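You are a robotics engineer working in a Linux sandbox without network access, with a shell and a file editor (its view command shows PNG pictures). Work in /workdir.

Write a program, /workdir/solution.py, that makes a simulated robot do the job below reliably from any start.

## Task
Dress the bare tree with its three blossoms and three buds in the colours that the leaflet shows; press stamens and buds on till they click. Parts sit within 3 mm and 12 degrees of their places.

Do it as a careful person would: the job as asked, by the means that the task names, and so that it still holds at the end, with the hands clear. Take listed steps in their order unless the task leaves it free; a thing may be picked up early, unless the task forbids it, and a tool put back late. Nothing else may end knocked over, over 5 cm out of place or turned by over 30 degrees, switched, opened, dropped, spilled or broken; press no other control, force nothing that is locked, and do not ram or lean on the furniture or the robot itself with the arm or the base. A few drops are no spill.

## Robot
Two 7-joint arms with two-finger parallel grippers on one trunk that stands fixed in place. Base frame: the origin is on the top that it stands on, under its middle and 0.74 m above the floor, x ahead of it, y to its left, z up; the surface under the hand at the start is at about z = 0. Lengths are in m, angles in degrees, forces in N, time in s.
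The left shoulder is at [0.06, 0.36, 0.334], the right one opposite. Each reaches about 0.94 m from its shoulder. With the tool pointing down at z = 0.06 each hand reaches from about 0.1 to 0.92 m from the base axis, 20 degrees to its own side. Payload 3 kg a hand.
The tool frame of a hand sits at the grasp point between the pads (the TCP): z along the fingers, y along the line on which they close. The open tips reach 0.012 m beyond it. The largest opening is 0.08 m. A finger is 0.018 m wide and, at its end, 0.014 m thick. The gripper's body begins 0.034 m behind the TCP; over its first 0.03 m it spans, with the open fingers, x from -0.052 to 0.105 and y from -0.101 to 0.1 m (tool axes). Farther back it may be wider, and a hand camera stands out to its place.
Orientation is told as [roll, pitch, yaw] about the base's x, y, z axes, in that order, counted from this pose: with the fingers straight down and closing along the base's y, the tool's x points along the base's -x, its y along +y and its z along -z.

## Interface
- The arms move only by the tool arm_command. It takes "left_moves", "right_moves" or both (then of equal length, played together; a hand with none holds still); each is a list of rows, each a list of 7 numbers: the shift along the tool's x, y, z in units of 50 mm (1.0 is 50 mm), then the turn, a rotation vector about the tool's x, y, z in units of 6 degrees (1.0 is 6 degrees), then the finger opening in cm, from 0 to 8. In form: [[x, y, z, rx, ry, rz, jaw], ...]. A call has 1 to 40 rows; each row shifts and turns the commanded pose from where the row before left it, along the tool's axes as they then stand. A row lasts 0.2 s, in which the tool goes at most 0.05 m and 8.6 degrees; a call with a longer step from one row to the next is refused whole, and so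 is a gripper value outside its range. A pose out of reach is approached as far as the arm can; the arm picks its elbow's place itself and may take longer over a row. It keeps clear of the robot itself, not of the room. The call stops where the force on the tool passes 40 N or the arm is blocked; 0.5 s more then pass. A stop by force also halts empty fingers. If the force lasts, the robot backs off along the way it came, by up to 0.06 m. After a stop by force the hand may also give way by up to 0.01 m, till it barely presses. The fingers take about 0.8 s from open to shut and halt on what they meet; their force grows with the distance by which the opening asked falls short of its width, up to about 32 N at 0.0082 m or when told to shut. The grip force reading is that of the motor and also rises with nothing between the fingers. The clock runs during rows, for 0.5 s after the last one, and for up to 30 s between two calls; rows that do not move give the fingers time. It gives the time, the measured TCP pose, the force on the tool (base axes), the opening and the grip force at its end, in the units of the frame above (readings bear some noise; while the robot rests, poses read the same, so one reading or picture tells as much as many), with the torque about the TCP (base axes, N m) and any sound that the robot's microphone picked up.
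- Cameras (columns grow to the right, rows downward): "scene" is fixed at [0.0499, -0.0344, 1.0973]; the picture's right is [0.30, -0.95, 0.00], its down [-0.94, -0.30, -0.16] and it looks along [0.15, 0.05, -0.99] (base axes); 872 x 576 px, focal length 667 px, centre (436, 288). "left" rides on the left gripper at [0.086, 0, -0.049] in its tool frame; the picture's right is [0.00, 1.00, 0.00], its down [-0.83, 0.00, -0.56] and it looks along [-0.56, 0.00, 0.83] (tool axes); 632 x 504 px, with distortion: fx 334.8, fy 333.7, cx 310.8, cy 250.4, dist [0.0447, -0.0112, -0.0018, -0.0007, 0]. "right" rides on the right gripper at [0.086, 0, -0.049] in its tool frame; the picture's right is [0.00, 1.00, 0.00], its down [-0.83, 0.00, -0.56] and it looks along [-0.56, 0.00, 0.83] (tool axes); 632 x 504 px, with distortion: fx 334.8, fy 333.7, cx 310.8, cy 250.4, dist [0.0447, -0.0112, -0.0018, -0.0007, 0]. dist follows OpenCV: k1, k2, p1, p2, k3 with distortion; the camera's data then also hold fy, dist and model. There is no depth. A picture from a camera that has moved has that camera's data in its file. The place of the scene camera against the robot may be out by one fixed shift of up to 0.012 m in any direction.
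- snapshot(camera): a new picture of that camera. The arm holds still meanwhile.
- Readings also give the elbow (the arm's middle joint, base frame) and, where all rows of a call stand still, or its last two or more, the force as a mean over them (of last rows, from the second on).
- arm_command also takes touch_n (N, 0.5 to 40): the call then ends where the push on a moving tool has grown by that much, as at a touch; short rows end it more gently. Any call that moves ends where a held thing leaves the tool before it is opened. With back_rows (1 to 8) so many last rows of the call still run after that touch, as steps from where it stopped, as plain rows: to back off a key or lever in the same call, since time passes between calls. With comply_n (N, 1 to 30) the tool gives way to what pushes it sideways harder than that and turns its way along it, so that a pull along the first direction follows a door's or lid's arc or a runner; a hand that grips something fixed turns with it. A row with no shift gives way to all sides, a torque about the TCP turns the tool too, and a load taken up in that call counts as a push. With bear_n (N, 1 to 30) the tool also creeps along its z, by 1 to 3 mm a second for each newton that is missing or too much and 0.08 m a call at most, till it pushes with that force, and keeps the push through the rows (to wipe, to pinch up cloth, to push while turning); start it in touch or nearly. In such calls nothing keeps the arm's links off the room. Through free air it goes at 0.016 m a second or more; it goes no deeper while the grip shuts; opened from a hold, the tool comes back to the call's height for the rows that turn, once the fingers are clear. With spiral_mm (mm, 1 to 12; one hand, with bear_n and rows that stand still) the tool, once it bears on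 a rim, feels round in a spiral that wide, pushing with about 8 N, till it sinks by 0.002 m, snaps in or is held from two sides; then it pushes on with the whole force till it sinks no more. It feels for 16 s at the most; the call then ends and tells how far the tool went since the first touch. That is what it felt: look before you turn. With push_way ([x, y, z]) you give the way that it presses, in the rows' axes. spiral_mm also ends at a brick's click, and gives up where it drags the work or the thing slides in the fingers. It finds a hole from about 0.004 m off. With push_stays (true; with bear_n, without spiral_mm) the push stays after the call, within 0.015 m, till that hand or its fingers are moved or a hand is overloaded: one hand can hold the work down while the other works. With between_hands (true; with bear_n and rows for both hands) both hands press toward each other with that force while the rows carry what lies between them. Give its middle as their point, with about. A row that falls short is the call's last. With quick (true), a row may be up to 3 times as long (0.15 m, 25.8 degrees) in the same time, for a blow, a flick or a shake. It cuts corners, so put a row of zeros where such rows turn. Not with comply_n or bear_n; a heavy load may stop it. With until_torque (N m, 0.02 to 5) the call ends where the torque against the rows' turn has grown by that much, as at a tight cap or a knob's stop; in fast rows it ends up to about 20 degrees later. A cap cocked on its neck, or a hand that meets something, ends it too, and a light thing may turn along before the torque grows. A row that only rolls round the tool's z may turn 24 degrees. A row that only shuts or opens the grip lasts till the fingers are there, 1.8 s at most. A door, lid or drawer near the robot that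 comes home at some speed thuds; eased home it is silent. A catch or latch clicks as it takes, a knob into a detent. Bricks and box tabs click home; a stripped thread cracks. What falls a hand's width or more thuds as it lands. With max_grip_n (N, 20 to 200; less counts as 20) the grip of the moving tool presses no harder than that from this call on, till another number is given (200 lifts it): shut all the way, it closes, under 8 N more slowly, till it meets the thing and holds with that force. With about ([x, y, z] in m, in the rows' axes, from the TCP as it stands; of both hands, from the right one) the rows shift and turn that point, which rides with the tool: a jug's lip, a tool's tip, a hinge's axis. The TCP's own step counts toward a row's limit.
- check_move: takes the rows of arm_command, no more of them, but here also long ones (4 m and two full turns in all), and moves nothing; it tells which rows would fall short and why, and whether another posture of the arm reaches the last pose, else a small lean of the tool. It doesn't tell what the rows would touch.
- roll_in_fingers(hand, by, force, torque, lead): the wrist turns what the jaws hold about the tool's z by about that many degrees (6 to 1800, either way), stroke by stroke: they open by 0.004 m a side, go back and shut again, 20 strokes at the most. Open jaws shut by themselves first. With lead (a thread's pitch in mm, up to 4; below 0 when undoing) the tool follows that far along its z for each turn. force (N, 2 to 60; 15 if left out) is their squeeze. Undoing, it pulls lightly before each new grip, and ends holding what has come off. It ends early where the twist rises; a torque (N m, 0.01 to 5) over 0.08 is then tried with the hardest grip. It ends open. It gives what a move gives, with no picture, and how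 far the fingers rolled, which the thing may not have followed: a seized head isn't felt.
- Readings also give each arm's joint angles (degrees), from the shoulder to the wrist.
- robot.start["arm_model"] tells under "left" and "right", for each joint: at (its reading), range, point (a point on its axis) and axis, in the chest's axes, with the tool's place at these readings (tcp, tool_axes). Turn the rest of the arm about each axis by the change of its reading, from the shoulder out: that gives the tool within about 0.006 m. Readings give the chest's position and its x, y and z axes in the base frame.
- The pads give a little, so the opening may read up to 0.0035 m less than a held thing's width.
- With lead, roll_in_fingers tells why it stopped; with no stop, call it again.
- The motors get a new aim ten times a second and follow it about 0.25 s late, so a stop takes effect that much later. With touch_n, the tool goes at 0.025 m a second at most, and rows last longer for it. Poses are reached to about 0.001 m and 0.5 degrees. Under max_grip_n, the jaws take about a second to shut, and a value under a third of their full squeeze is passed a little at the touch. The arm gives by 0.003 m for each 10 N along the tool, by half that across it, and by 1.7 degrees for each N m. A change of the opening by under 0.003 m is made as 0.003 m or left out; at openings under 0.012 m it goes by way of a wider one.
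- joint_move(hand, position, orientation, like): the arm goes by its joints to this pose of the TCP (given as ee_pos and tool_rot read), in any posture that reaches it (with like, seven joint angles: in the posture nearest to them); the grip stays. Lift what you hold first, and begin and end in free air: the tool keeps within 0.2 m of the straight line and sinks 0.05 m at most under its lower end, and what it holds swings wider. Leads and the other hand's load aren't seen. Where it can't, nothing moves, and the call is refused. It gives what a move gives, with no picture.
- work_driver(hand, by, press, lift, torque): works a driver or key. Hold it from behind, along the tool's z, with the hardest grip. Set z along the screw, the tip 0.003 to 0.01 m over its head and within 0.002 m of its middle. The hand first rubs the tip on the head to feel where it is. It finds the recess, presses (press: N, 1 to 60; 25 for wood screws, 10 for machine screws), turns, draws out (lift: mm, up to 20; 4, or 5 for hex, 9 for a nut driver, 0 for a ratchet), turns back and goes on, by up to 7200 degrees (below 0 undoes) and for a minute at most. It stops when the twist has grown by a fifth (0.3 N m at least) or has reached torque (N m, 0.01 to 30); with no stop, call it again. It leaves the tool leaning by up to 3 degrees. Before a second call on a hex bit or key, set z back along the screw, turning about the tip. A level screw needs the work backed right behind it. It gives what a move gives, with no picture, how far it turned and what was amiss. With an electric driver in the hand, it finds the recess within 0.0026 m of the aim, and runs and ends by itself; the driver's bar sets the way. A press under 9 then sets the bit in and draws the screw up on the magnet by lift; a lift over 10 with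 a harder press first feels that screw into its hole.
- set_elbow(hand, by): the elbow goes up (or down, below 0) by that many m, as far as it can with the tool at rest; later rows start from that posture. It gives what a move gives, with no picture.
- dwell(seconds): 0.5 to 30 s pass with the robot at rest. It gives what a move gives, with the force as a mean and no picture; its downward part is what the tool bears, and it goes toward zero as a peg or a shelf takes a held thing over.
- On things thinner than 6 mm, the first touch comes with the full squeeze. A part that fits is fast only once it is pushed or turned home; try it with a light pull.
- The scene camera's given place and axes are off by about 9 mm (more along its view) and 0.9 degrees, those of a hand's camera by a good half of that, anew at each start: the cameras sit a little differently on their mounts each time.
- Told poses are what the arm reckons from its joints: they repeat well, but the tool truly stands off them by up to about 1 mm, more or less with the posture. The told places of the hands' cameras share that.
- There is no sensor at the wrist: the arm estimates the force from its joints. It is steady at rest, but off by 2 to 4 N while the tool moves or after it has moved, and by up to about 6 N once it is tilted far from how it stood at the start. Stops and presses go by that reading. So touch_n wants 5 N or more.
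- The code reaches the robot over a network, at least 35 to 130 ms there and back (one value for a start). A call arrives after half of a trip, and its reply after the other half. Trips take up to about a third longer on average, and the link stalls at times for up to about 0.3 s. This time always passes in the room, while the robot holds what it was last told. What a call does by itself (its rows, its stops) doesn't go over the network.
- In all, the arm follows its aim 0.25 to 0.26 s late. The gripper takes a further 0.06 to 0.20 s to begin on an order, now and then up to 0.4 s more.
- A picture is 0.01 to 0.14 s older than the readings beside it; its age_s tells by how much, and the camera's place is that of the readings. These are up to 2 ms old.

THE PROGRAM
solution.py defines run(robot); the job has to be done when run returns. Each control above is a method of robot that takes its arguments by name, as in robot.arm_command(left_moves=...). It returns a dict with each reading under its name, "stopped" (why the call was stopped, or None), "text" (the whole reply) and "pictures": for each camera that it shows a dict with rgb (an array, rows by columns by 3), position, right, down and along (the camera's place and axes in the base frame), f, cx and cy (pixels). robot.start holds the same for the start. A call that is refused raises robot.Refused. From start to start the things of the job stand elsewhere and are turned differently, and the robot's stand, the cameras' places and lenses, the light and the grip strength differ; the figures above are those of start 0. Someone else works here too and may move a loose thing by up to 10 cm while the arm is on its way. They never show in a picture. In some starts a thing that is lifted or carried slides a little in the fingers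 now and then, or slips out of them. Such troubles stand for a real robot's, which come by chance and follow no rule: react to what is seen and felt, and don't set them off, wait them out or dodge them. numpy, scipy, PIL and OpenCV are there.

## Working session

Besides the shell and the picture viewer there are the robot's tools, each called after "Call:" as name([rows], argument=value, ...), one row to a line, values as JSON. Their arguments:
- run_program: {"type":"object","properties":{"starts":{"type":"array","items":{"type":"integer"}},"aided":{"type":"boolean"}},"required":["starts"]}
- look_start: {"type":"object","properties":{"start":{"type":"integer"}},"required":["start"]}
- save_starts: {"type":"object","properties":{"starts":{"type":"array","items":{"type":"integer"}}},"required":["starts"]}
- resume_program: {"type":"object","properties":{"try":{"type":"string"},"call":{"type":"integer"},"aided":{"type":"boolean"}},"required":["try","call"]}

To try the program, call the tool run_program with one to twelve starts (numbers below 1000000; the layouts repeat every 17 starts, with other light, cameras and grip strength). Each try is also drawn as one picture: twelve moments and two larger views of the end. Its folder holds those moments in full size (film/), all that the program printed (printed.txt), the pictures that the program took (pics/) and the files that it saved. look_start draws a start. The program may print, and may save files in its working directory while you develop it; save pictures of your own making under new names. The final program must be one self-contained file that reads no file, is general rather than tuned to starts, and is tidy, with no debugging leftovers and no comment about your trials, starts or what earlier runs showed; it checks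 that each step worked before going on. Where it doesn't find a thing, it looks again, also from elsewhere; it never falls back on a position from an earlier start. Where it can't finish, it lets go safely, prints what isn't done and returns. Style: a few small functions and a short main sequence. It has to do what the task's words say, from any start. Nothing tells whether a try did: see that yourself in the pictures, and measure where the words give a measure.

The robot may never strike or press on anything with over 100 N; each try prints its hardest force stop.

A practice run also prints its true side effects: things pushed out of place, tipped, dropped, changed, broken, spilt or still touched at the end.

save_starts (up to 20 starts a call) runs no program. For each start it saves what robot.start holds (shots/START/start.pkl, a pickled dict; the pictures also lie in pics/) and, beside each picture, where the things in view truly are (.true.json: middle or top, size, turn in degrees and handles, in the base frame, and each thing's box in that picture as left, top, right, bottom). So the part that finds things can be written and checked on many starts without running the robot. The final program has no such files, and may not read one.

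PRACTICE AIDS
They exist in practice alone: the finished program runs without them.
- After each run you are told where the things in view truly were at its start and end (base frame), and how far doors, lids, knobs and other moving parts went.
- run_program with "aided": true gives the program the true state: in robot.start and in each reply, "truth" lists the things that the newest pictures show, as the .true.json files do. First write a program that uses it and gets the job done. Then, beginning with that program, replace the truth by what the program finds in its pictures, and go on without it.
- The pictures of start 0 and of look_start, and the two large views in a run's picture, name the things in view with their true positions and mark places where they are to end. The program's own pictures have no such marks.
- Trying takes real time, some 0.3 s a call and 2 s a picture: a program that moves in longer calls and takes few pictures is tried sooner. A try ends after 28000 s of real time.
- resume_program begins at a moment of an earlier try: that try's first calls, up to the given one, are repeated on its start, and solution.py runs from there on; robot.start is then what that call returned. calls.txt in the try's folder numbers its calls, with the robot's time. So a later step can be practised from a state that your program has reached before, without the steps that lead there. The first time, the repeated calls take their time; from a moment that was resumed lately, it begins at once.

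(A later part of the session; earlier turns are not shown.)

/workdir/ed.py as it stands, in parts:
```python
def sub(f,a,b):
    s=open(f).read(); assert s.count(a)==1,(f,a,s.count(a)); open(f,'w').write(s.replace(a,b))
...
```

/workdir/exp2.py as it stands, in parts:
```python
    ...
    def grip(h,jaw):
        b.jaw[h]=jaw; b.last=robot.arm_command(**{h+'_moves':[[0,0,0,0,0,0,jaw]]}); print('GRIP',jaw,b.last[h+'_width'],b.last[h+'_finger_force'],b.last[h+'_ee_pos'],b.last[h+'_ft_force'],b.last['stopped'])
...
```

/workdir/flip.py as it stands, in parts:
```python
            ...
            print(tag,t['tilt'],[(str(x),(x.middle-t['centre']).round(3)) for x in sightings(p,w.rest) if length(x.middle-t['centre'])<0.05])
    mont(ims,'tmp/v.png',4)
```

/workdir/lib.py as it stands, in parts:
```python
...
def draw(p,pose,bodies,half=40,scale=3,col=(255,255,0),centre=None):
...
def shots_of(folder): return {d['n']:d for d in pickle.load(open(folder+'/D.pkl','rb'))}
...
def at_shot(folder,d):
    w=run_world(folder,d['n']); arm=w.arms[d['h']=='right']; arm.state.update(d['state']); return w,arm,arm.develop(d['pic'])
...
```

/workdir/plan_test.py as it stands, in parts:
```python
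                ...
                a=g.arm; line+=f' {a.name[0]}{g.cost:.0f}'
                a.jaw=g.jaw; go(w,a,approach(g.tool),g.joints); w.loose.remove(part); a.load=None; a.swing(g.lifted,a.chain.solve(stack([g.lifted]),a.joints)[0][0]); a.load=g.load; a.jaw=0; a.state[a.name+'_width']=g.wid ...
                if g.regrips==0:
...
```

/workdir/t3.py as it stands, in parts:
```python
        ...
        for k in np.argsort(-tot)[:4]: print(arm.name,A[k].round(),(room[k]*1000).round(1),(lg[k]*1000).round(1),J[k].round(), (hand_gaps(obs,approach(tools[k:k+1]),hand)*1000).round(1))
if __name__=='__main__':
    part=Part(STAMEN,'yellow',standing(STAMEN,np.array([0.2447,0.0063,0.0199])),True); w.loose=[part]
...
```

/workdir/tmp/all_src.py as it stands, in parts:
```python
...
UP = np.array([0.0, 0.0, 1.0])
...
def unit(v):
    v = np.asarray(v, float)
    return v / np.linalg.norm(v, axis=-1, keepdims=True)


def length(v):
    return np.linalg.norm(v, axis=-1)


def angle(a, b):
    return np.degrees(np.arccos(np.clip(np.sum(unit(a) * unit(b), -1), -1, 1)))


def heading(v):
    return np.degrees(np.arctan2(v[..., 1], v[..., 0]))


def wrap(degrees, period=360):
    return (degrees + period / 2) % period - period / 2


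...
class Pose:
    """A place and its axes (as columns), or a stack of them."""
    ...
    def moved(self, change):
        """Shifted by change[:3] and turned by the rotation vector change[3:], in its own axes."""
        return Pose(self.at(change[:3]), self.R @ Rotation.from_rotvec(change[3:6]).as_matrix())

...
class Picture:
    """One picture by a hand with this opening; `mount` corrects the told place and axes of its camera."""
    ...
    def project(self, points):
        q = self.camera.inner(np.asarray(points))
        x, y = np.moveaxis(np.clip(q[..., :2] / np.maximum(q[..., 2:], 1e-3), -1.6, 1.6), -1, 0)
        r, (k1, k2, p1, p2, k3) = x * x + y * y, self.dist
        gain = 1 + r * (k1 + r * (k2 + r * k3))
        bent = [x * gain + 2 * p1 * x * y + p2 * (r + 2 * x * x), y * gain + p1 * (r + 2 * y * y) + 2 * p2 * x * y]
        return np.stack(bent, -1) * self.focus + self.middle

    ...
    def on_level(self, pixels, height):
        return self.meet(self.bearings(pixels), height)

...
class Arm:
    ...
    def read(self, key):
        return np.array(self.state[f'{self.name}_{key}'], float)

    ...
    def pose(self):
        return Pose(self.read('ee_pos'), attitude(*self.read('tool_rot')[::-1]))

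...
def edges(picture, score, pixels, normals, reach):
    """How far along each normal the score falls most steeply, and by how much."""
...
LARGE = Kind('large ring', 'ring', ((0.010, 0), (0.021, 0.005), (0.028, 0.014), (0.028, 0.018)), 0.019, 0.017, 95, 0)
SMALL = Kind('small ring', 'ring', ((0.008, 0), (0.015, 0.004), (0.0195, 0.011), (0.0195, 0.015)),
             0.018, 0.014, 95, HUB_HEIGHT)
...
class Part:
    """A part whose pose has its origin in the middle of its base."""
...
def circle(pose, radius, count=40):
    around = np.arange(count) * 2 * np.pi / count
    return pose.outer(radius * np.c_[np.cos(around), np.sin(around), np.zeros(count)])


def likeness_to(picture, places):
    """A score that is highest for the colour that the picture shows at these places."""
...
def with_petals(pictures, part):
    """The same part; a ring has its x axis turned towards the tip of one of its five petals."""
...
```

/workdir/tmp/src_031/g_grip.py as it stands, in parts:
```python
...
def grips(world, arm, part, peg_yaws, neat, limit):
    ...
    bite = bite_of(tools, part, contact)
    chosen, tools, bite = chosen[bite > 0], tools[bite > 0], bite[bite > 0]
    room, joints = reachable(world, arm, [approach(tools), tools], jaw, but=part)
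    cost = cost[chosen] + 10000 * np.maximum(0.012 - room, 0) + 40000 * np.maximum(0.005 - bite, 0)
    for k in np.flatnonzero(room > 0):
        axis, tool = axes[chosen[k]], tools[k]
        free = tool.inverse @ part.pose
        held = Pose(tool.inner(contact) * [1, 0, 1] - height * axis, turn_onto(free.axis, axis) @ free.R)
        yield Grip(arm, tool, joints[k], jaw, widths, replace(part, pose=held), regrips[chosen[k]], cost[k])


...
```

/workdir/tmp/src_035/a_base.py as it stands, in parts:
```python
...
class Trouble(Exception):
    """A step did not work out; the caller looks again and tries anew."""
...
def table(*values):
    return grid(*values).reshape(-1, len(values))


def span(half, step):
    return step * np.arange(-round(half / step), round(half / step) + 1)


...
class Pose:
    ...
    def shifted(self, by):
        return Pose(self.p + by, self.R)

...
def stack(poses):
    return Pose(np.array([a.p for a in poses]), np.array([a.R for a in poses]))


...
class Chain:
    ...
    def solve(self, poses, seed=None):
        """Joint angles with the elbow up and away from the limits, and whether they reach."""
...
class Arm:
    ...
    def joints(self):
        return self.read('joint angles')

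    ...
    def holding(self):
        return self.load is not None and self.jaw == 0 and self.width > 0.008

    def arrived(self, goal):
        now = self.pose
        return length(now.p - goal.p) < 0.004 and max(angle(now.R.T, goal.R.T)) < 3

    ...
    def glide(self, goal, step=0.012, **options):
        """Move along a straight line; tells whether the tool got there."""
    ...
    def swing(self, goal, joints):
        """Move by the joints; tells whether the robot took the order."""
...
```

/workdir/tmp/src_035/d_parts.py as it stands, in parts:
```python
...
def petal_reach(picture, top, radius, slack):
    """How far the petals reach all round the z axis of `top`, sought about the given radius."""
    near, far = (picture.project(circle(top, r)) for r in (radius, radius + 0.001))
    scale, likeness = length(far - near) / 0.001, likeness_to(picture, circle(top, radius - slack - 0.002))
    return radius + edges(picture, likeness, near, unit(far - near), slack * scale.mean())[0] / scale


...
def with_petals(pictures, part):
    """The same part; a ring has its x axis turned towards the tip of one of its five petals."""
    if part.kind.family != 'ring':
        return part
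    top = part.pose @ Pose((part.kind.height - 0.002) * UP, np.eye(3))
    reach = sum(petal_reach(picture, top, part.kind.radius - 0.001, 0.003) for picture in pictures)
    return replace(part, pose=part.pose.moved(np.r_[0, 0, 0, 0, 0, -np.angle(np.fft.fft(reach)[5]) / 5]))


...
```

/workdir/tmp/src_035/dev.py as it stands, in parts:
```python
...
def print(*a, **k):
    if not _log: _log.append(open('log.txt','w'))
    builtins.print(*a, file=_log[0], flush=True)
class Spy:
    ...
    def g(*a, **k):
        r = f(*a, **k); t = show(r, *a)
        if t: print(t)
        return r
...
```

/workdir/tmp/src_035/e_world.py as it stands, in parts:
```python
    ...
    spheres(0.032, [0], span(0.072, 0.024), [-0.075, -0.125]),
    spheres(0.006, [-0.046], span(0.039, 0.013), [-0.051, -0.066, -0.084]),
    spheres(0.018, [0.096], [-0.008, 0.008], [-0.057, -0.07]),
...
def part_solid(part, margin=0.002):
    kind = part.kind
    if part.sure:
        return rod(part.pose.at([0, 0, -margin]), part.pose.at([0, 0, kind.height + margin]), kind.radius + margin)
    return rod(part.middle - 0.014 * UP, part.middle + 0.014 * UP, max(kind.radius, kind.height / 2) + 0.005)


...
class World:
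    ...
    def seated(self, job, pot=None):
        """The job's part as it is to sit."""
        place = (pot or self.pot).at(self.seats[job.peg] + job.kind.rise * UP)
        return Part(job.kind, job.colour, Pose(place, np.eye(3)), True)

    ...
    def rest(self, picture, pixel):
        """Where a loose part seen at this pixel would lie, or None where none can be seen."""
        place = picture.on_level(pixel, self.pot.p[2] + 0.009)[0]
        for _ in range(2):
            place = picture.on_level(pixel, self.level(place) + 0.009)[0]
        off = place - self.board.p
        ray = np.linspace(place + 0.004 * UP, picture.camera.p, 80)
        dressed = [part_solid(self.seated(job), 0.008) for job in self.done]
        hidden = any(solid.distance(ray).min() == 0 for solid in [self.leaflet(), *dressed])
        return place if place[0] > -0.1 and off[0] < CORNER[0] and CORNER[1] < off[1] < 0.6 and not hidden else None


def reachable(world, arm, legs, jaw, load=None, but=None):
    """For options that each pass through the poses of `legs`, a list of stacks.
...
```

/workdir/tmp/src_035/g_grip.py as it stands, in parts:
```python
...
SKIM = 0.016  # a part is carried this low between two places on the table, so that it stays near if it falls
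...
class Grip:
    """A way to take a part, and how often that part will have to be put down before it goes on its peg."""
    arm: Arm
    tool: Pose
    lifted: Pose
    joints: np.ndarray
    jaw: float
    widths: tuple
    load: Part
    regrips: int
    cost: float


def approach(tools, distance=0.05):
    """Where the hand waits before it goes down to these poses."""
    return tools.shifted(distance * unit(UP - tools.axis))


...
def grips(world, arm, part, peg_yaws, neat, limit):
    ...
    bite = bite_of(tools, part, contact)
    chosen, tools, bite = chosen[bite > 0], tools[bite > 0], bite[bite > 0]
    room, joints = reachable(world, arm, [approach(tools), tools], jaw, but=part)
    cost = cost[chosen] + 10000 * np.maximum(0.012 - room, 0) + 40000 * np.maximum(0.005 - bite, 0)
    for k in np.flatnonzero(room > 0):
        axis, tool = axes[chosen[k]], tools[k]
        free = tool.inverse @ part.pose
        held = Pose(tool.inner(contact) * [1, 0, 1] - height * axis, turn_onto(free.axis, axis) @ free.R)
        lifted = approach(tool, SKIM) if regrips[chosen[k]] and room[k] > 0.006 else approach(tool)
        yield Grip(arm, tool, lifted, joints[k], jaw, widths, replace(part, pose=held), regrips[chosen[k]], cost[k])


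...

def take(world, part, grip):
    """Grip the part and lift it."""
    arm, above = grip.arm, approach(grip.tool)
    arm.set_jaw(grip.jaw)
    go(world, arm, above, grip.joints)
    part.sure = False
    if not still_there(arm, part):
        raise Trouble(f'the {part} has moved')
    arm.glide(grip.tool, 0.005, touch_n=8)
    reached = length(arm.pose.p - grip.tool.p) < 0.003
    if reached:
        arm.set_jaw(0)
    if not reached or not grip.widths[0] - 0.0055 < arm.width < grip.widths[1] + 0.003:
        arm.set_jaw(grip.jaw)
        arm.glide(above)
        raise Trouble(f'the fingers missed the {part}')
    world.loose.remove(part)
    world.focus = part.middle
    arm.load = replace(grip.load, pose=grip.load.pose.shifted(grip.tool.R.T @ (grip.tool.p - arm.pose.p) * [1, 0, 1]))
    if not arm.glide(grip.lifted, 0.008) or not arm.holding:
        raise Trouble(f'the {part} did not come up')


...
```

```bash
cd /workdir && cat slips.py; OMP_NUM_THREADS=1 python slips.py 2>&1 | tail -50
```

```text
import glob,re,sys,numpy as np
num=lambda s:np.array([float(x) for x in re.findall(r'-?\d+\.?\d*(?:e-?\d+)?',s)])
for f in sorted(glob.glob('runs/0[1-9]*/log.txt')):
    L=open(f).read().split('\n')
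    for i,l in enumerate(L):
        m=re.search(r'the (.*) (has slipped out|did not come up|did not get down)',l)
        if not m or any('DROP' in x for x in L[max(0,i-4):i]): continue
        mv=[x for x in L[max(0,i-8):i] if re.match(r'   \[\d+\] t=',x)]
        if len(mv)<2: continue
        P=[num(re.search(r'(left|right) (\[.*?\])',x)[2]) for x in mv]; w=[float(re.search(r'w=([\d.-]+)',x)[1]) for x in mv]; T=[float(re.search(r't=([\d.]+)',x)[1]) for x in mv]
        k=next((k for k in range(1,len(w)) if w[k]<0.008<=w[k-1]),len(w)-1)
        nxt=next((x for x in L[i:] if x.startswith('GRIP '+m[1])),None)
        q=num(re.search(r'\[.*?\]',nxt)[0]) if nxt else None
        g=next((x for x in L[i::-1] if x.startswith('GRIP')),'')
        print(f[5:-8].ljust(14),m[1].ljust(17),m[2][:8],P[k-1].round(2),P[k].round(2),f'{T[k]-T[k-1]:.1f}s','->',None if q is None else (q.round(2),round(float(np.linalg.norm((q-(P[k]+P[k-1])/2)[:2])),2)),g[-18:],'thud' if 'thud' in mv[k] else '')
018_start2     yellow stamen     did not  [0.37 0.37 0.07] [0.37 0.37 0.07] 0.9s -> None regrips 2 cost 283 
018_start2     yellow stamen     did not  [0.37 0.37 0.07] [0.37 0.37 0.07] 0.8s -> None regrips 2 cost 283 
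018_start2     yellow stamen     did not  [0.37 0.38 0.06] [0.37 0.37 0.07] 0.8s -> None regrips 2 cost 283 
018_start2     yellow stamen     did not  [0.41 0.37 0.07] [0.41 0.37 0.07] 0.8s -> None regrips 2 cost 283 
018_start2     yellow stamen     did not  [0.37 0.38 0.06] [0.37 0.37 0.07] 0.8s -> None regrips 2 cost 283 
018_start2     yellow stamen     did not  [0.37 0.37 0.06] [0.37 0.37 0.07] 0.8s -> None regrips 2 cost 283 
018_start2     yellow stamen     did not  [0.37 0.37 0.06] [0.37 0.37 0.07] 0.8s -> None regrips 2 cost 283 
018_start2     yellow stamen     did not  [0.37 0.38 0.06] [0.37 0.37 0.07] 1.0s -> None regrips 2 cost 283 
018_start2     yellow stamen     did not  [0.37 0.37 0.06] [0.37 0.37 0.07] 0.8s -> None regrips 2 cost 283 
018_start2     yellow stamen     did not  [0.37 0.38 0.06] [0.37 0.37 0.07] 0.8s -> None regrips 2 cost 283 
018_start2     yellow stamen     did not  [0.37 0.38 0.06] [0.37 0.37 0.07] 0.8s -> None regrips 2 cost 283 
018_start2     yellow stamen     did not  [0.37 0.38 0.06] [0.37 0.37 0.07] 0.8s -> None regrips 2 cost 283 
018_start2     yellow stamen     did not  [0.37 0.38 0.06] [0.37 0.37 0.07] 0.8s -> None regrips 2 cost 283 
018_start2     yellow stamen     did not  [0.37 0.38 0.06] [0.37 0.37 0.07] 0.8s -> None regrips 2 cost 283 
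018_start2     yellow stamen     did not  [0.37 0.38 0.06] [0.37 0.37 0.07] 0.7s -> None regrips 2 cost 283 
018_start2     yellow stamen     did not  [0.37 0.38 0.06] [0.37 0.37 0.07] 0.8s -> None regrips 2 cost 283 
018_start2     yellow stamen     did not  [0.37 0.38 0.06] [0.37 0.37 0.07] 0.8s -> None regrips 2 cost 283 
018_start2     yellow stamen     did not  [0.37 0.38 0.06] [0.37 0.37 0.07] 1.0s -> None regrips 2 cost 283 
019_start1     yellow stamen     did not  [0.39 0.26 0.02] [0.4  0.25 0.07] 1.7s -> (array([0.5 , 0.  , 0.02]), 0.27) regrips 1 cost 151 
020_start0     pink large ring   has slip [0.39 0.26 0.07] [0.4  0.27 0.08] 3.1s -> (array([0.39, 0.28, 0.  ]), 0.01) regrips 1 cost 130 
020_start0     yellow stamen     has slip [0.4  0.15 0.08] [0.41 0.08 0.11] 1.9s -> (array([0.41, 0.11, 0.01]), 0.0)  regrips 0 cost 25 
022_start8     red small ring    has slip [0.42 0.32 0.07] [0.46 0.35 0.21] 3.1s -> None regrips 1 cost 132 thud
024_start8     pink bud          did not  [ 0.36 -0.19  0.07] [ 0.36 -0.18  0.05] 1.2s -> (array([ 0.34, -0.26,  0.02]), 0.08) regrips 1 cost 154 
026_start15    pink large ring   did not  [0.4  0.31 0.03] [0.4  0.31 0.08] 1.8s -> (array([0.4 , 0.31, 0.01]), 0.0)  regrips 0 cost 43 
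026_start15    pink large ring   has slip [0.4  0.31 0.08] [0.4  0.31 0.08] 2.0s -> (array([0.4 , 0.31, 0.01]), 0.0)  regrips 0 cost 43 
026_start15    yellow stamen     has slip [ 0.38 -0.25  0.07] [ 0.38 -0.25  0.08] 3.0s -> (array([ 0.45, -0.21,  0.02]), 0.08) regrips 1 cost 145 
026_start15    pink bud          did not  [ 0.22 -0.02  0.02] [ 0.21 -0.02  0.07] 1.6s -> (array([ 0.23, -0.02,  0.02]), 0.02) regrips 2 cost 356 
026_start15    pink bud          has slip [ 0.24 -0.16  0.08] [ 0.27 -0.14  0.11] 1.4s -> (array([ 0.26, -0.13,  0.02]), 0.02)  regrips 0 cost 32 
027_start307   pink small ring   did not  [0.48 0.34 0.03] [0.48 0.34 0.08] 1.5s -> (array([0.48, 0.34, 0.01]), 0.0)  regrips 0 cost 27 
027_start307   pink small ring   has slip [0.48 0.34 0.08] [0.44 0.34 0.08] 1.9s -> (array([0.48, 0.34, 0.01]), 0.02)  regrips 0 cost 27 
027_start307   yellow stamen     has slip [0.43 0.24 0.06] [0.39 0.26 0.07] 2.8s -> (array([0.43, 0.24, 0.02]), 0.02) regrips 2 cost 268 
027_start307   pink bud          has slip [ 0.33 -0.32  0.08] [ 0.33 -0.32  0.08] 1.3s -> (array([ 0.29, -0.23,  0.02]), 0.1) regrips 1 cost 138 
027_start307   pink bud          has slip [ 0.32 -0.27  0.07] [ 0.33 -0.27  0.08] 3.6s -> (array([ 0.23, -0.26,  0.02]), 0.09) regrips 1 cost 140 
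028_start335   red small ring    has slip [0.28 0.37 0.07] [0.32 0.34 0.08] 2.6s -> (array([0.31, 0.37, 0.  ]), 0.01) regrips 1 cost 127 
028_start337   pink bud          has slip [0.47 0.34 0.13] [0.47 0.39 0.12] 1.2s -> (array([ 0.45, -0.29,  0.02]), 0.65) regrips 2 cost 382 thud
028_start337   pink bud          did not  [ 0.4  -0.4   0.62] [0.4  0.4  0.62] 2.6s -> (array([ 0.41, -0.3 ,  0.02]), 0.3) regrips 1 cost 228 
028_start337   pink bud          has slip [ 0.32 -0.21  0.12] [ 0.34 -0.18  0.13] 1.1s -> (array([ 0.25, -0.15,  0.02]), 0.09)  regrips 0 cost 35 
028_start337   yellow stamen     did not  [ 0.28 -0.17  0.06] [ 0.28 -0.17  0.08] 1.0s -> (array([ 0.28, -0.17,  0.01]), 0.0)  regrips 0 cost 33 
029_start337   pink bud          has slip [ 0.45 -0.22  0.07] [ 0.43 -0.22  0.08] 2.9s -> (array([ 0.39, -0.2 ,  0.02]), 0.05) regrips 1 cost 144 
030_start335   yellow stamen     has slip [0.4  0.21 0.08] [0.42 0.17 0.11] 2.5s -> (array([0.42, 0.17, 0.02]), 0.02)  regrips 0 cost 24 
033_start1003  yellow stamen     did not  [0.44 0.18 0.03] [0.44 0.18 0.07] 1.8s -> (array([0.44, 0.18, 0.01]), 0.0)  regrips 0 cost 26 
033_start1006  pink bud          has slip [ 0.56 -0.37  0.07] [ 0.55 -0.33  0.08] 1.4s -> (array([ 0.54, -0.34,  0.01]), 0.02)  regrips 0 cost 30 
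033_start1017  white large ring  has slip [0.32 0.31 0.1 ] [0.33 0.27 0.13] 1.6s -> (array([0.33, 0.27, 0.01]), 0.02)  regrips 0 cost 41 
033_start1017  yellow stamen     has slip [ 0.26 -0.23  0.05] [ 0.25 -0.25  0.04] 2.2s -> (array([ 0.24, -0.25,  0.02]), 0.01) regrips 1 cost 140 
036_start2003  red large ring    has slip [0.42 0.38 0.11] [0.42 0.39 0.27] 2.5s -> (array([0.42, 0.42, 0.01]), 0.03)  regrips 0 cost 25 
036_start2003  yellow stamen     has slip [ 0.41 -0.12  0.13] [ 0.4  -0.12  0.17] 1.2s -> (array([ 0.3 , -0.2 ,  0.03]), 0.13)  regrips 0 cost 26 thud
036_start2008  yellow stamen     did not  [ 0.4  -0.21  0.04] [ 0.4  -0.21  0.04] 0.5s -> (array([ 0.35, -0.2 ,  0.02]), 0.05) regrips 2 cost 342 
036_start2008  pink bud          has slip [ 0.27 -0.08  0.2 ] [ 0.29 -0.1   0.21] 1.2s -> (array([ 0.44, -0.07,  0.02]), 0.16) regrips 2 cost 323 thud
036_start2010  yellow stamen     did not  [0.22 0.01 0.02] [0.21 0.01 0.07] 1.7s -> None regrips 2 cost 468 
036_start2010  pink bud          has slip [ 0.22 -0.22  0.05] [ 0.26 -0.21  0.05] 2.1s -> (array([ 0.23, -0.21,  0.02]), 0.0) regrips 1 cost 203 
```

```bash
cd /workdir && cat > t4.py <<'E'
from lib import *
import re
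for F in sorted(glob.glob('runs/03[36]_*')):
    D=shots_of(F); out=[]; n=0; L=open(F+'/log.txt').read().split('\n'); last={}
    for i,l in enumerate(L):
        m=re.match(r'   \[(\d+)\]',l)
        if m: n=int(m[1])
        for key in('still there','in fingers','sits'):
            if l.startswith(key) and 'small ring' in l and n+1 in D:
                d=D[n+1]; p=np.array(d['state'][d['h']+'_ee_pos'])
                T=[t for t in d['truth'] if t['name']=='small petal ring']
                if not T: continue
                t=min(T,key=lambda t:length((np.array(t['centre'])-p)[:2])); last[key]=(t['yaw'],d['state'][d['h']+'_tool_rot'][2],t['centre'])
                if key=='sits':
                    s,f,e=last['still there'],last['in fingers'],last['sits']
                    end=[t for d in list(D.values())[::-1] for t in d['truth'] if t['name']=='small petal ring' and length(np.array(t['centre'])-e[2])<0.004][0]
                    out.append(f"pred {wrap(s[0]+f[1]-s[1]+90,72):.0f} held {wrap(f[0]+90,72):.0f} sat {wrap(e[0]+90,72):.0f} end {wrap(end['yaw']+90,72):.0f}")
    print(F[5:],' | '.join(out))
E
OMP_NUM_THREADS=1 python t4.py
```

```text
033_start1003 pred -2 held -2 sat -2 end -2 | pred 1 held 1 sat 1 end 1 | pred 0 held 0 sat 0 end 0
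033_start1005 pred 2 held 1 sat 2 end 2 | pred 0 held 0 sat 0 end 0 | pred 1 held 2 sat 2 end 2
033_start1006 pred -2 held -2 sat -2 end -2 | pred 0 held 0 sat 0 end 0 | pred -1 held -1 sat -1 end -1
033_start1015 pred -0 held 0 sat 0 end 0 | pred -2 held -2 sat -2 end -2 | pred 1 held 0 sat 0 end 0
033_start1017 pred -3 held -3 sat -3 end -3 | pred 1 held 1 sat 1 end 1 | pred 4 held 4 sat 4 end 9
033_start1019 pred -8 held -8 sat -8 end -8 | pred -3 held -3 sat -3 end -3 | pred 1 held 1 sat 1 end 1
036_start2003 pred -1 held -1 sat -2 end -2 | pred -5 held -5 sat -6 end -6 | pred -2 held -2 sat -2 end -2
036_start2008 pred -4 held -4 sat -4 end -4 | pred -0 held -1 sat 0 end 0 | pred 1 held 2 sat 2 end 2
036_start2010 pred -3 held -3 sat -3 end -3 | pred 0 held 0 sat 0 end 0 | pred 2 held 2 sat 3 end 3
```

```bash
cd /workdir && cat > t5.py <<'E'
from lib import *
import re
R=[]
for F in sorted(glob.glob('runs/0[23][367]_*')):
    if not os.path.exists(F+'/world'): continue
    D=shots_of(F); ns=sorted(D); n=0; L=open(F+'/log.txt').read().split('\n')
    for i,l in enumerate(L):
        m=re.match(r'   \[(\d+)\]',l)
        if m: n=int(m[1])
        m=re.match(r'GRIP (\w+) (\w+) ring \[(.*?)\] \[(.*?)\] \w+ regrips 0',l)
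        if m:
            pos=np.array(m[3].split(),float); kind={'small':SMALL,'large':LARGE}[m[2]]
            k=[k for k in ns if k<=n+1][-2:]
            w,arm,p1=at_shot(F,D[k[0]]); w,arm,p2=at_shot(F,D[k[1]])
            T=[t for t in D[k[1]]['truth']+D[k[0]]['truth'] if t['name']==m[2]+' petal ring']
            if not T: continue
            t=min(T,key=lambda t:length(np.array(t['centre'])-pos))
            if length((np.array(t['centre'])-pos)[:2])>0.004 or max(length(p.on_level(p.middle,0.015)[0]-pos) for p in(p1,p2))>0.04: continue
            R.append((F[5:],m[1],kind.name,pos,t['yaw'],[p1,p2]))
for r in R:
    for p in r[5]: p.rgb=p.rgb.astype(np.float16)
pickle.dump([(*r[:5],[p.__dict__|{'told':None,'camera':(p.camera.p,p.camera.R)} for p in r[5]]) for r in R],open('tmp/rings.pkl','wb')); print(len(R))
E
OMP_NUM_THREADS=1 timeout 550 python t5.py; cat > t6.py <<'E'
from lib import *
def load():
    for F,c,k,pos,yaw,ps in pickle.load(open('tmp/rings.pkl','rb')):
        P=[]
        for d in ps:
            p=Picture.__new__(Picture); p.__dict__.update(d); p.camera=Pose(*d['camera']); p.rgb=p.rgb.astype(np.float32); P.append(p)
        yield F,Part({'small ring':SMALL,'large ring':LARGE}[k],c,Pose(pos,np.eye(3)),True),yaw,P
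def report(f,data):
    E={}
    for F,part,yaw,P in data:
        h=heading(f(P,part).pose.R[:,0]); E.setdefault((part.kind.name,part.colour),[]).append(wrap(h-yaw-5,72))
    for k in sorted(E): print(k,np.round(sorted(E[k])).astype(int), f'mean {np.mean(E[k]):.1f} sd {np.std(E[k]):.1f}')
if __name__=='__main__': report(with_petals,list(load()))
E
OMP_NUM_THREADS=1 python t6.py; sed -n 1,75p src/b_fit.py
```

```text
137
('large ring', 'pink') [-2 -2 -2 -2 -2 -2 -2 -1 -1 -1 -1 -1 -1 -1 -1 -1 -1 -1 -1 -1 -1 -1  0  0  0] mean -1.1 sd 0.6
('large ring', 'red') [-2 -2 -2 -2 -2 -2 -2 -1 -1 -1 -1 -1 -1 -1 -1 -1 -1 -1 -1  0  0  0  0] mean -1.1 sd 0.5
('large ring', 'white') [-4 -4 -3 -2 -2 -2 -2 -2 -1 -1 -1 -1 -1 -1 -1 -1 -1 -1 -1 -1  0  0  0] mean -1.3 sd 1.0
('small ring', 'pink') [-3 -2 -1 -1  0  0  0  0  0  0  0  1  1  1  1  1  1  2  3  3  3  5  5] mean 0.8 sd 1.9
('small ring', 'red') [-2 -1 -1 -1 -1 -1 -1 -1 -1 -1  0  0  0  0  0  0  0  0  0  1  1  1] mean -0.3 sd 0.7
('small ring', 'white') [-2 -1 -1 -1  0  0  0  0  0  1  1  1  1  1  1  2  2  2  4  5  9] mean 1.1 sd 2.4
# ---------------------------------------------------------------- fitting shapes to pictures

def tints(rgb):
    """Red and blue against green, as logarithms that shade leaves nearly alone."""
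    red, green, blue = np.moveaxis(np.log(rgb + 6), -1, 0)
    return red - green, blue - green


def blueness(rgb):
    red, blue = tints(rgb)
    return blue - red


def greenness(rgb):
    return -np.maximum(*tints(rgb))


def turned_body(profile):
    """Points on a body of revolution about z, from (radius, height) pairs."""
    radius, height = np.repeat(profile, 48, 0).T
    around = np.tile(np.arange(48) * np.pi / 24, len(profile))
    return np.c_[radius * np.cos(around), radius * np.sin(around), height]


def corners(half):
    return table([-1, 1], [-1, 1], [-1, 1]) * half


def outline(picture, points):
    """Evenly spread places on the silhouette of a convex body, and their outward normals."""
    pixels = picture.project(points)
    hull = cv2.convexHull(pixels.astype(np.float32), returnPoints=False)[:, 0]
    chords = pixels[np.roll(hull, -1)] - pixels[hull] + 1e-9
    run = np.r_[0, np.cumsum(length(chords))]
    stops = np.linspace(0, run[-1], int(np.clip(run[-1] / 1.5, 12, 240)), endpoint=False)
    k = np.searchsorted(run, stops, 'right') - 1
    share = ((stops - run[k]) / length(chords[k]))[:, None]
    return points[hull[k]] * (1 - share) + points[np.roll(hull, -1)[k]] * share, unit(chords[k, ::-1] * [1, -1])


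def edges(picture, score, pixels, normals, reach):
    """How far along each normal the score falls most steeply, and by how much."""
    steps = span(reach + 2, 0.5)
    values = score(lookup(picture.rgb, pixels[:, None] + steps[:, None] * normals[:, None]))
    falls = values[:, :-6] - values[:, 6:]
    k, i = np.argmax(falls[:, 1:-1], 1) + 1, np.arange(len(pixels))
    before, fall, after = falls[i, k - 1], falls[i, k], falls[i, k + 1]
    fine = np.clip((before - after) / np.minimum(before - 2 * fall + after, -1e-6), -2, 2) / 4
    return steps[3:-3][k] + fine, np.where(picture.shows(pixels), fall, 0)


def fit_outline(pictures, bodies, score, contrast, start, spread, reaches=(8, 5, 3, 2, 1.5)):
    """Move a thing made of convex bodies till its silhouette lies on the score's edges.

    `spread` is the likely error of `start` along and about its own axes. Gives the pose and
    the share of the silhouette that found an edge.
    """
    change, prior = np.zeros(6), np.diag(1 / np.r_[spread[:3], np.radians(spread[3:])].clip(1e-7) ** 2)
    for reach in reaches:
        pose, slopes, gaps, seen = start.moved(change), [], [], []
        nudged = stack([start.moved(change + 1e-5 * step) for step in np.eye(6)])
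        for picture, body in itertools.product(pictures, bodies):
            points, normals = outline(picture, pose.outer(body))
            pixels = picture.project(points)
            gap, fall = edges(picture, score, pixels, normals, reach)
            motion = picture.project(nudged.outer(pose.inner(points))) - pixels
            slopes.append((np.sum(motion * normals, -1).T / 1e-5)[fall > contrast])
            gaps.append(gap[fall > contrast])
            seen.append(picture.shows(pixels).sum())
        slope, gap, step = np.concatenate(slopes), np.concatenate(gaps), np.zeros(6)
        for _ in range(4):
            weighted = 0.5 * slope.T / (1 + ((gap - slope @ step) / (0.3 * reach)) ** 2)
            step = np.linalg.solve(weighted @ slope + prior, weighted @ gap - prior @ change)
        change = change + step
    return start.moved(change), np.sum(abs(gap - slope @ step) < 0.8) / max(sum(seen), 20)
```

```bash
cd /workdir && cat > t7.py <<'E'
from t6 import *
data=list(load())
def reach_(picture, top, radius, slack, count):
    near, far = (picture.project(circle(top, r, count)) for r in (radius, radius + 0.001))
    scale, likeness = length(far - near) / 0.001, likeness_to(picture, circle(top, radius - slack - 0.002))
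    return radius + edges(picture, likeness, near, unit(far - near), slack * scale.mean())[0] / scale
def make(count,mode,dz=0.002,dr=0.001,slack=0.003):
    def f(pictures,part):
        top = part.pose @ Pose((part.kind.height - dz) * UP, np.eye(3))
        reach=np.array([reach_(p,top,part.kind.radius-dr,slack,count) for p in pictures])
        if mode=='sum': a=np.fft.fft(reach.sum(0))[5]
        elif mode=='median': a=np.fft.fft(np.median(reach.reshape(-1,count//5),0))[1]
        elif mode=='median0':
            r=reach.reshape(-1,count//5); a=np.fft.fft(np.median(r-np.median(r,1,keepdims=True),0))[1]
        return replace(part, pose=part.pose.moved(np.r_[0, 0, 0, 0, 0, -np.angle(a) / 5]))
    return f
def brief(name,f):
    E={}
    for F,part,yaw,P in data:
        h=heading(f(P,part).pose.R[:,0]); E.setdefault(part.kind.name[0]+part.colour[0],[]).append(wrap(h-yaw-5,72))
    print(name.ljust(34),' '.join(f'{k} {np.mean(E[k]):+.1f}/{np.std(E[k]):.1f}/{abs(np.array(E[k])).max():.0f}' for k in sorted(E)))
for count in (40,120):
    for mode in('sum','median','median0'): brief(f'{count} {mode}',make(count,mode))
for dz,dr,sl in ((0.002,0.001,0.002),(0.001,0.001,0.003),(0.003,0.001,0.003),(0.002,0.002,0.003),(0.002,0.0,0.003),(0.002,0.001,0.004)):
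    brief(f'120 median {dz} {dr} {sl}',make(120,'median',dz,dr,sl))
ims=[]
for F,part,yaw,P in data:
    e=wrap(heading(with_petals(P,part).pose.R[:,0])-yaw-5,72)
    if abs(e)>3.8:
        for p in P: ims.append(draw(p,part.pose,[],half=55,scale=2,centre=part.middle)); cv2.putText(ims[-1],f'{e:.0f}',(3,14),0,0.5,(0,255,255))
while len(ims)%6: ims.append(ims[0]*0)
cv2.imwrite('tmp/v.png',np.vstack([np.hstack(ims[k:k+6]) for k in range(0,len(ims),6)]))
E
OMP_NUM_THREADS=1 python t7.py
```

```text
40 sum                             lp -1.1/0.6/2 lr -1.1/0.5/2 lw -1.3/1.0/4 sp +0.8/1.9/5 sr -0.3/0.7/2 sw +1.1/2.4/9
40 median                          lp -1.2/0.6/2 lr -1.2/0.6/2 lw -1.3/0.8/3 sp +0.3/0.9/2 sr +0.2/1.1/2 sw +0.4/1.4/3
40 median0                         lp -1.0/0.6/2 lr -1.1/0.7/3 lw -1.2/1.0/3 sp +0.8/1.8/6 sr +0.1/0.8/2 sw +1.3/2.1/7
120 sum                            lp -1.2/0.6/2 lr -1.3/0.5/2 lw -1.2/0.9/4 sp +0.7/1.9/5 sr -0.3/0.7/2 sw +1.3/2.4/9
120 median                         lp -1.2/0.5/2 lr -1.3/0.5/2 lw -1.2/0.7/3 sp +0.5/0.9/2 sr +0.2/1.0/2 sw +0.5/1.3/3
120 median0                        lp -0.9/0.7/2 lr -1.3/0.5/2 lw -0.9/1.1/4 sp +0.9/1.5/4 sr +0.0/0.8/1 sw +1.2/2.0/6
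120 median 0.002 0.001 0.002       lp -1.2/0.6/2 lr -1.2/0.7/2 lw -1.0/0.7/2 sp +0.4/0.8/2 sr +0.2/1.1/3 sw +0.2/1.2/3
120 median 0.001 0.001 0.003       lp -1.1/0.7/2 lr -1.1/0.7/2 lw -1.1/1.0/3 sp +0.2/1.0/3 sr +0.1/1.1/2 sw +0.2/1.3/3
120 median 0.003 0.001 0.003       lp -1.1/0.7/3 lr -1.2/0.6/2 lw -1.2/0.7/3 sp +1.1/1.1/4 sr +0.4/1.2/4 sw +1.5/1.8/5
120 median 0.002 0.002 0.003       lp -1.2/0.6/2 lr -1.3/0.5/2 lw -1.3/0.6/2 sp +0.5/1.2/4 sr +0.1/1.1/2 sw +0.5/1.4/3
120 median 0.002 0.0 0.003         lp -1.1/0.5/2 lr -1.2/0.7/2 lw -1.0/0.9/3 sp +0.4/0.8/2 sr +0.2/1.1/3 sw +0.2/1.3/3
120 median 0.002 0.001 0.004       lp -1.1/0.5/2 lr -1.3/0.5/2 lw -1.3/0.6/2 sp +0.6/1.0/2 sr +0.2/1.1/2 sw +0.7/1.3/3
```

View /workdir/tmp/v.png

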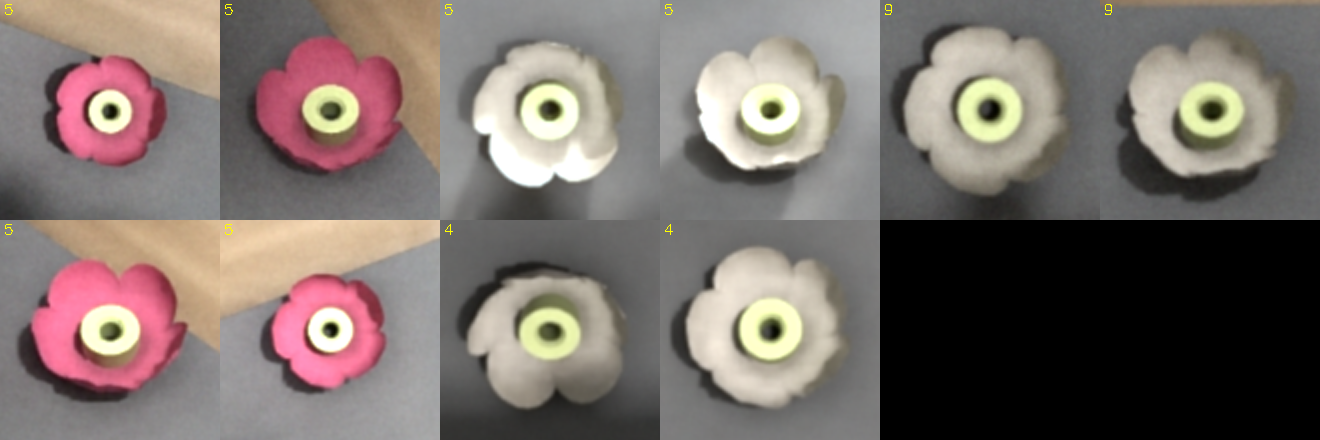

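```bash
cd /workdir && grep -h "left the tool" runs/0[23]*/log.txt | grep -o "w=[0-9.]*" | sort | uniq -c; python - <<'E'
from ed import *
sub('src/d_parts.py',"""    reach = sum(petal_reach(picture, top, part.kind.radius - 0.001, 0.003) for picture in pictures)
    return replace(part, pose=part.pose.moved(np.r_[0, 0, 0, 0, 0, -np.angle(np.fft.fft(reach)[5]) / 5]))
""","""    reach = [petal_reach(picture, top, part.kind.radius - 0.001, 0.003) for picture in pictures]
    petal = np.median(np.reshape(reach, (5 * len(pictures), -1)), 0)
    return replace(part, pose=part.pose.moved(np.r_[0, 0, 0, 0, 0, -np.angle(np.fft.fft(petal)[1]) / 5]))
""")
sub('src/e_world.py',"part_solid(self.seated(job), 0.008)","part_solid(self.seated(job), 0.004)")
sub('src/e_world.py',"[-0.051, -0.066, -0.084]","[-0.047, -0.065, -0.084]")
sub('src/a_base.py',"""        return self.load is not None and self.jaw == 0 and self.width > 0.008
""","""        slipped = self.width < 0.008 or 'left the tool' in str(self.state.get('stopped'))
        return self.load is not None and self.jaw == 0 and not slipped
""")
sub('src/g_grip.py',"    lifted: Pose\n","")
sub('src/g_grip.py',"""        lifted = approach(tool, SKIM) if regrips[chosen[k]] and room[k] > 0.006 else approach(tool)
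        yield Grip(arm, tool, lifted, joints[k],""","""        yield Grip(arm, tool, joints[k],""")
sub('src/g_grip.py',"""def take(world, part, grip):""",'''def low_way_out(world, arm, tool):
    """Poses by which a hand that has gripped at this pose gets out into the open without rising far, if there are any."""
    low, shifts = approach(tool, SKIM), table(span(0.045, 0.015), span(0.045, 0.015), [0])
    legs = [stack([low.shifted(share * shift) for shift in shifts]) for share in (1, 0.75, 0.5, 0.25)]
    passage, room = (reachable(world, arm, some, arm.width, arm.load)[0] for some in (legs, legs[:1]))
    merit = (passage > 0) * (np.minimum(room, 0.015) - 0.1 * length(shifts))
    return [low, legs[0][np.argmax(merit)]] if merit.max() > 0.004 else None


def take(world, part, grip):''')
sub('src/g_grip.py',"""    if not arm.glide(grip.lifted, 0.008) or not arm.holding:
        raise Trouble(f'the {part} did not come up')
""","""    for pose in grip.regrips and low_way_out(world, arm, grip.tool) or [above]:
        if not arm.arrived(pose) and not (arm.glide(pose, 0.008) and arm.holding):
            raise Trouble(f'the {part} did not come up')
""")
sub('plan_test.py',"a.load=None; a.swing(g.lifted,a.chain.solve(stack([g.lifted]),a.joints)[0][0]); a.load=g.load; a.jaw=0; a.state[a.name+'_width']=g.widths[0]","a.load=g.load; a.jaw=0; a.state[a.name+'_width']=g.widths[0]; wo=g.regrips and low_way_out(w,a,g.tool); up=wo[-1] if wo else approach(g.tool); line+=('' if not g.regrips else '!UP' if not wo else f'>{length(wo[1].p-wo[0].p)*100:.0f}'); a.swing(up,a.chain.solve(stack([up]),a.joints)[0][0])")
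E
export OMP_NUM_THREADS=1; (timeout 540 python plan_test.py 2 0 1 2 3 4 5 > tmp/pa.txt 2>&1 & timeout 540 python plan_test.py 2 9 10 11 14 15 16 > tmp/pb.txt 2>&1; wait); cat tmp/pa.txt tmp/pb.txt | cut -c1-620
```

```text
     25 w=0.0
      1 w=0.0112
      1 w=0.0156
      1 w=0.0367
0 91s 292 la0[lr] l126>0^4/3 l24^19 tw0 | la1[lr] r40^20 tw2 | la2[l] l29^20 tw0 | sm0[lr] l139>0^4/2 l23^19 tw0 | sm1[lr] l128>0^5/2 r31^20 tw0 | sm2[l] l33^21 tw0 | st0[lr] r624>2^18/10 r141>0^6/2 r22^22 tw0 | st1[lr] r330>0^7/4 r139>0^5/3 r24^20 tw0 | st2[l] l651>2^5/5 l153>0^5/7 l25^21 tw0 | bu3[lr] r250>0^4/3 r158>0^6/3 r23^22 tw0 | bu4[lr] r249>0^4/3 r139>0^5/2 r26^21 tw0 | bu5[lr] r144>0^5/4 r22^19 tw0
1 67s 291 la0[lr] r36^19 tw1 | la1[lr] l30^22 tw0 | la2[lr] l130>0^4/3 r39^19 tw0 | sm0[lr] l27^19 tw0 | sm1[lr] l128>0^4/2 l23^20 tw2 | sm2[lr] l133>0^18/12 r41^19 tw0 | st0[lr] l470>2^12/6 r140>0^6/3 l39^20 tw0 | st1[lr] l197>0^6/3 l24^20 tw0 | st2[lr] l335>0^11/8 l144>0^6/2 r41^19 tw0 | bu3[lr] l245>1^6/3 l35^20 tw0 | bu4[lr] r387>0^22/9 r136>0^5/3 r22^21 tw0 | bu5[lr] r313>0^6/5 l38^19 tw0
2 62s 308 la0[r] r41^19 tw0 | la1[lr] l187>0^11/7 l24^20 tw1 | la2[lr] r139>0^42/19 r41^19 tw0 | sm0[r] l129>0^4/3 r42^19 tw1 | sm1[lr] l126>0^4/2 l24^20 tw2 | sm2[lr] l92^21 tw1 | st0[r] l386>2^5/3 r161>0^5/4 r23^19 tw0 | st1[lr] l166>0^6/4 r23^20 tw0 | st2[lr] l203>0^6/3 r25^18 tw0 | bu3[lr] r256>0^4/2 r143>0^6/5 r25^22 tw0 | bu4[lr] r342>0^5/5 r137>0^5/3 r24^21 tw0 | bu5[lr] r171>0^6/3 l36^19 tw0
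3 55s 281 la0[lr] l134^19 tw0 | la1[lr] l125>0^4/2 l26^20 tw0 | la2[lr] r137>0^14/7 l29^25 tw0 | sm0[lr] l127>0^4/2 r38^20 tw0 | sm1[lr] l32^20 tw0 | sm2[lr] l25^21 tw0 | st0[lr] r211>2^5/4 l37^19 tw0 | st1[lr] r277>0^10/7 r160>0^6/9 r30^20 tw0 | st2[lr] l313>2^5/4 l159>0^8/3 l24^21 tw0 | bu3[lr] r150>2^6/3 r23^20 tw0 | bu4[lr] l273>1^5/2 r141>0^6/3 l36^21 tw0 | bu5[lr] l167>0^6/3 r23^19 tw0
4 84s 312 la0[r] r45^19 tw1 | la1[lr] l37^20 tw2 | la2[lr] l263>2^6/5 l25^20 tw4 | sm0[r] r156>0^19/13 r25^19 tw1 | sm1[lr] l127>0^4/7 l26^20 tw1 | sm2[lr] r50^22 tw1 | st0[r] r134>0^6/3 r24^22 tw0 | st1[lr] r284>0^4/4 r144>0^5/7 l35^20 tw0 | st2[lr] l480!UP^18/7 r140>0^5/3 l35^18 tw0 | bu3[lr] r476>5^5/2 r142>0^6/4 r25^21 tw0 | bu4[lr] r263>0^4/2 r157>0^8/6 l35^21 tw0 | bu5[lr] r310>0^5/3 r140>0^5/3 l34^19 tw0
5 66s 301 la0[lr] l25^19 tw0 | la1[lr] l129>0^5/3 r41^20 tw0 | la2[lr] l134>0^25/12 l23^23 tw0 | sm0[lr] l132>0^4/2 r36^19 tw1 | sm1[lr] r90^20 tw2 | sm2[lr] l26^19 tw0 | st0[lr] r325>2^6/6 r164>0^4/6 r30^21 tw0 | st1[lr] r143>0^6/4 r25^22 tw0 | st2[lr] r332>0^5/5 r145>0^5/4 r23^18 tw0 | bu3[lr] r353!UP^6/4 r152>0^5/3 r24^20 tw0 | bu4[lr] r327>0^4/3 l163>0^6/3 l42^21 tw0 | bu5[lr] r263>0^4/2 l156>2^6/3 l42^19 tw0
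9 61s 295 la0[lr] l36^19 tw2 | la1[lr] l24^20 tw0 | la2[lr] l51^19 tw1 | sm0[lr] l254>0^6/3 r41^19 tw0 | sm1[lr] l137>0^6/2 r39^20 tw1 | sm2[lr] l27^21 tw0 | st0[lr] r304>2^4/2 r165>0^8/8 r32^21 tw0 | st1[lr] l374>0^11/8 r158>0^6/5 r34^20 tw0 | st2[lr] l286>0^25/13 l139>0^6/5 l22^22 tw0 | bu3[lr] r154>0^8/5 l41^20 tw0 | bu4[lr] l170>0^6/3 l42^21 tw0 | bu5[lr] r267>0^4/4 r159>0^6/2 r23^19 tw0
10 102s 295 la0[lr] l26^19 tw0 | la1[lr] l34^21 tw0 | la2[lr] l129>0^5/3 r34^19 tw0 | sm0[lr] l270>2^5/4 r36^20 tw0 | sm1[lr] r86^20 tw1 | sm2[lr] l125>0^4/1 r39^19 tw0 | st0[lr] r280>0^3/3 r163>0^5/3 r30^21 tw0 | st1[lr] r292>1^22/13 r146>0^5/4 r31^20 tw0 | st2[lr] r163>0^4/3 r22^19 tw0 | bu3[lr] r143>0^6/4 r23^22 tw0 | bu4[lr] r274>0^5/5 r22^21 tw0 | bu5[lr] l311!UP^13/8 r140>0^5/5 l40^19 tw0
11 65s 285 la0[lr] l126>0^18/9 r39^19 tw1 | la1[lr] l128>0^5/3 r36^20 tw0 | la2[lr] l200>2^5/4 r37^19 tw0 | sm0[lr] l109^19 tw2 | sm1[lr] l23^20 tw0 | sm2[lr] l27^22 tw0 | st0[lr] r136>0^4/3 r22^23 tw0 | st1[lr] r483>0^25/11 r139>0^4/4 r22^20 tw0 | st2[lr] r181>0^6/3 l41^18 tw0 | bu3[lr] r370>2^5/4 r155>0^6/2 l42^20 tw0 | bu4[lr] l188>0^12/5 r39^21 tw0 | bu5[lr] r247>0^4/3 r158>3^5/4 r31^19 tw0
14 45s 264 la0[r] r40^19 tw0 | la1[lr] l24^20 tw0 | la2[lr] l137>0^7/4 r41^20 tw0 | sm0[r] l126>0^5/3 r40^19 tw1 | sm1[lr] r35^20 tw2 | sm2[lr] l32^21 tw2 | st0[r] l274>2^8/6 r24^20 tw0 | st1[lr] r237>2^6/6 l32^20 tw0 | st2[lr] r163>0^8/4 r32^18 tw0 | bu3[lr] r207>0^6/7 l36^20 tw0 | bu4[lr] r155>0^6/5 r22^21 tw0 | bu5[lr] l403!UP^18/8 r141>0^6/5 l35^19 tw0
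15 52s 254 la0[r] r39^19 tw0 | la1[lr] r41^20 tw3 | la2[lr] l25^19 tw0 | sm0[r] l126>0^4/3 r41^19 tw0 | sm1[lr] l28^20 tw0 | sm2[lr] l127>0^4/1 r41^19 tw1 | st0[r] r147>0^8/4 r32^21 tw0 | st1[lr] r258>0^4/2 r164>0^8/4 r22^20 tw0 | st2[lr] r342>1^5/5 r141>0^5/3 r23^18 tw0 | bu3[lr] r157>0^8/4 r24^20 tw0 | bu4[lr] r146>0^6/3 l35^21 tw0 | bu5[lr] l334>5^18/6 l34^19 tw0
16 42s 258 la0[lr] r34^19 tw0 | la1[lr] l33^20 tw0 | la2[lr] r131>0^25/14 r33^18 tw1 | sm0[lr] l132>0^4/1 r36^19 tw0 | sm1[lr] l129>0^5/3 l27^20 tw0 | sm2[lr] l38^21 tw1 | st0[lr] l164>0^18/12 l22^19 tw0 | st1[lr] r388>0^4/5 r24^20 tw0 | st2[lr] r292!UP^8/6 r24^18 tw0 | bu3[lr] r163>0^8/5 r24^20 tw0 | bu4[lr] r172>0^6/7 r24^21 tw0 | bu5[lr] r137>0^5/3 r23^19 tw0
```

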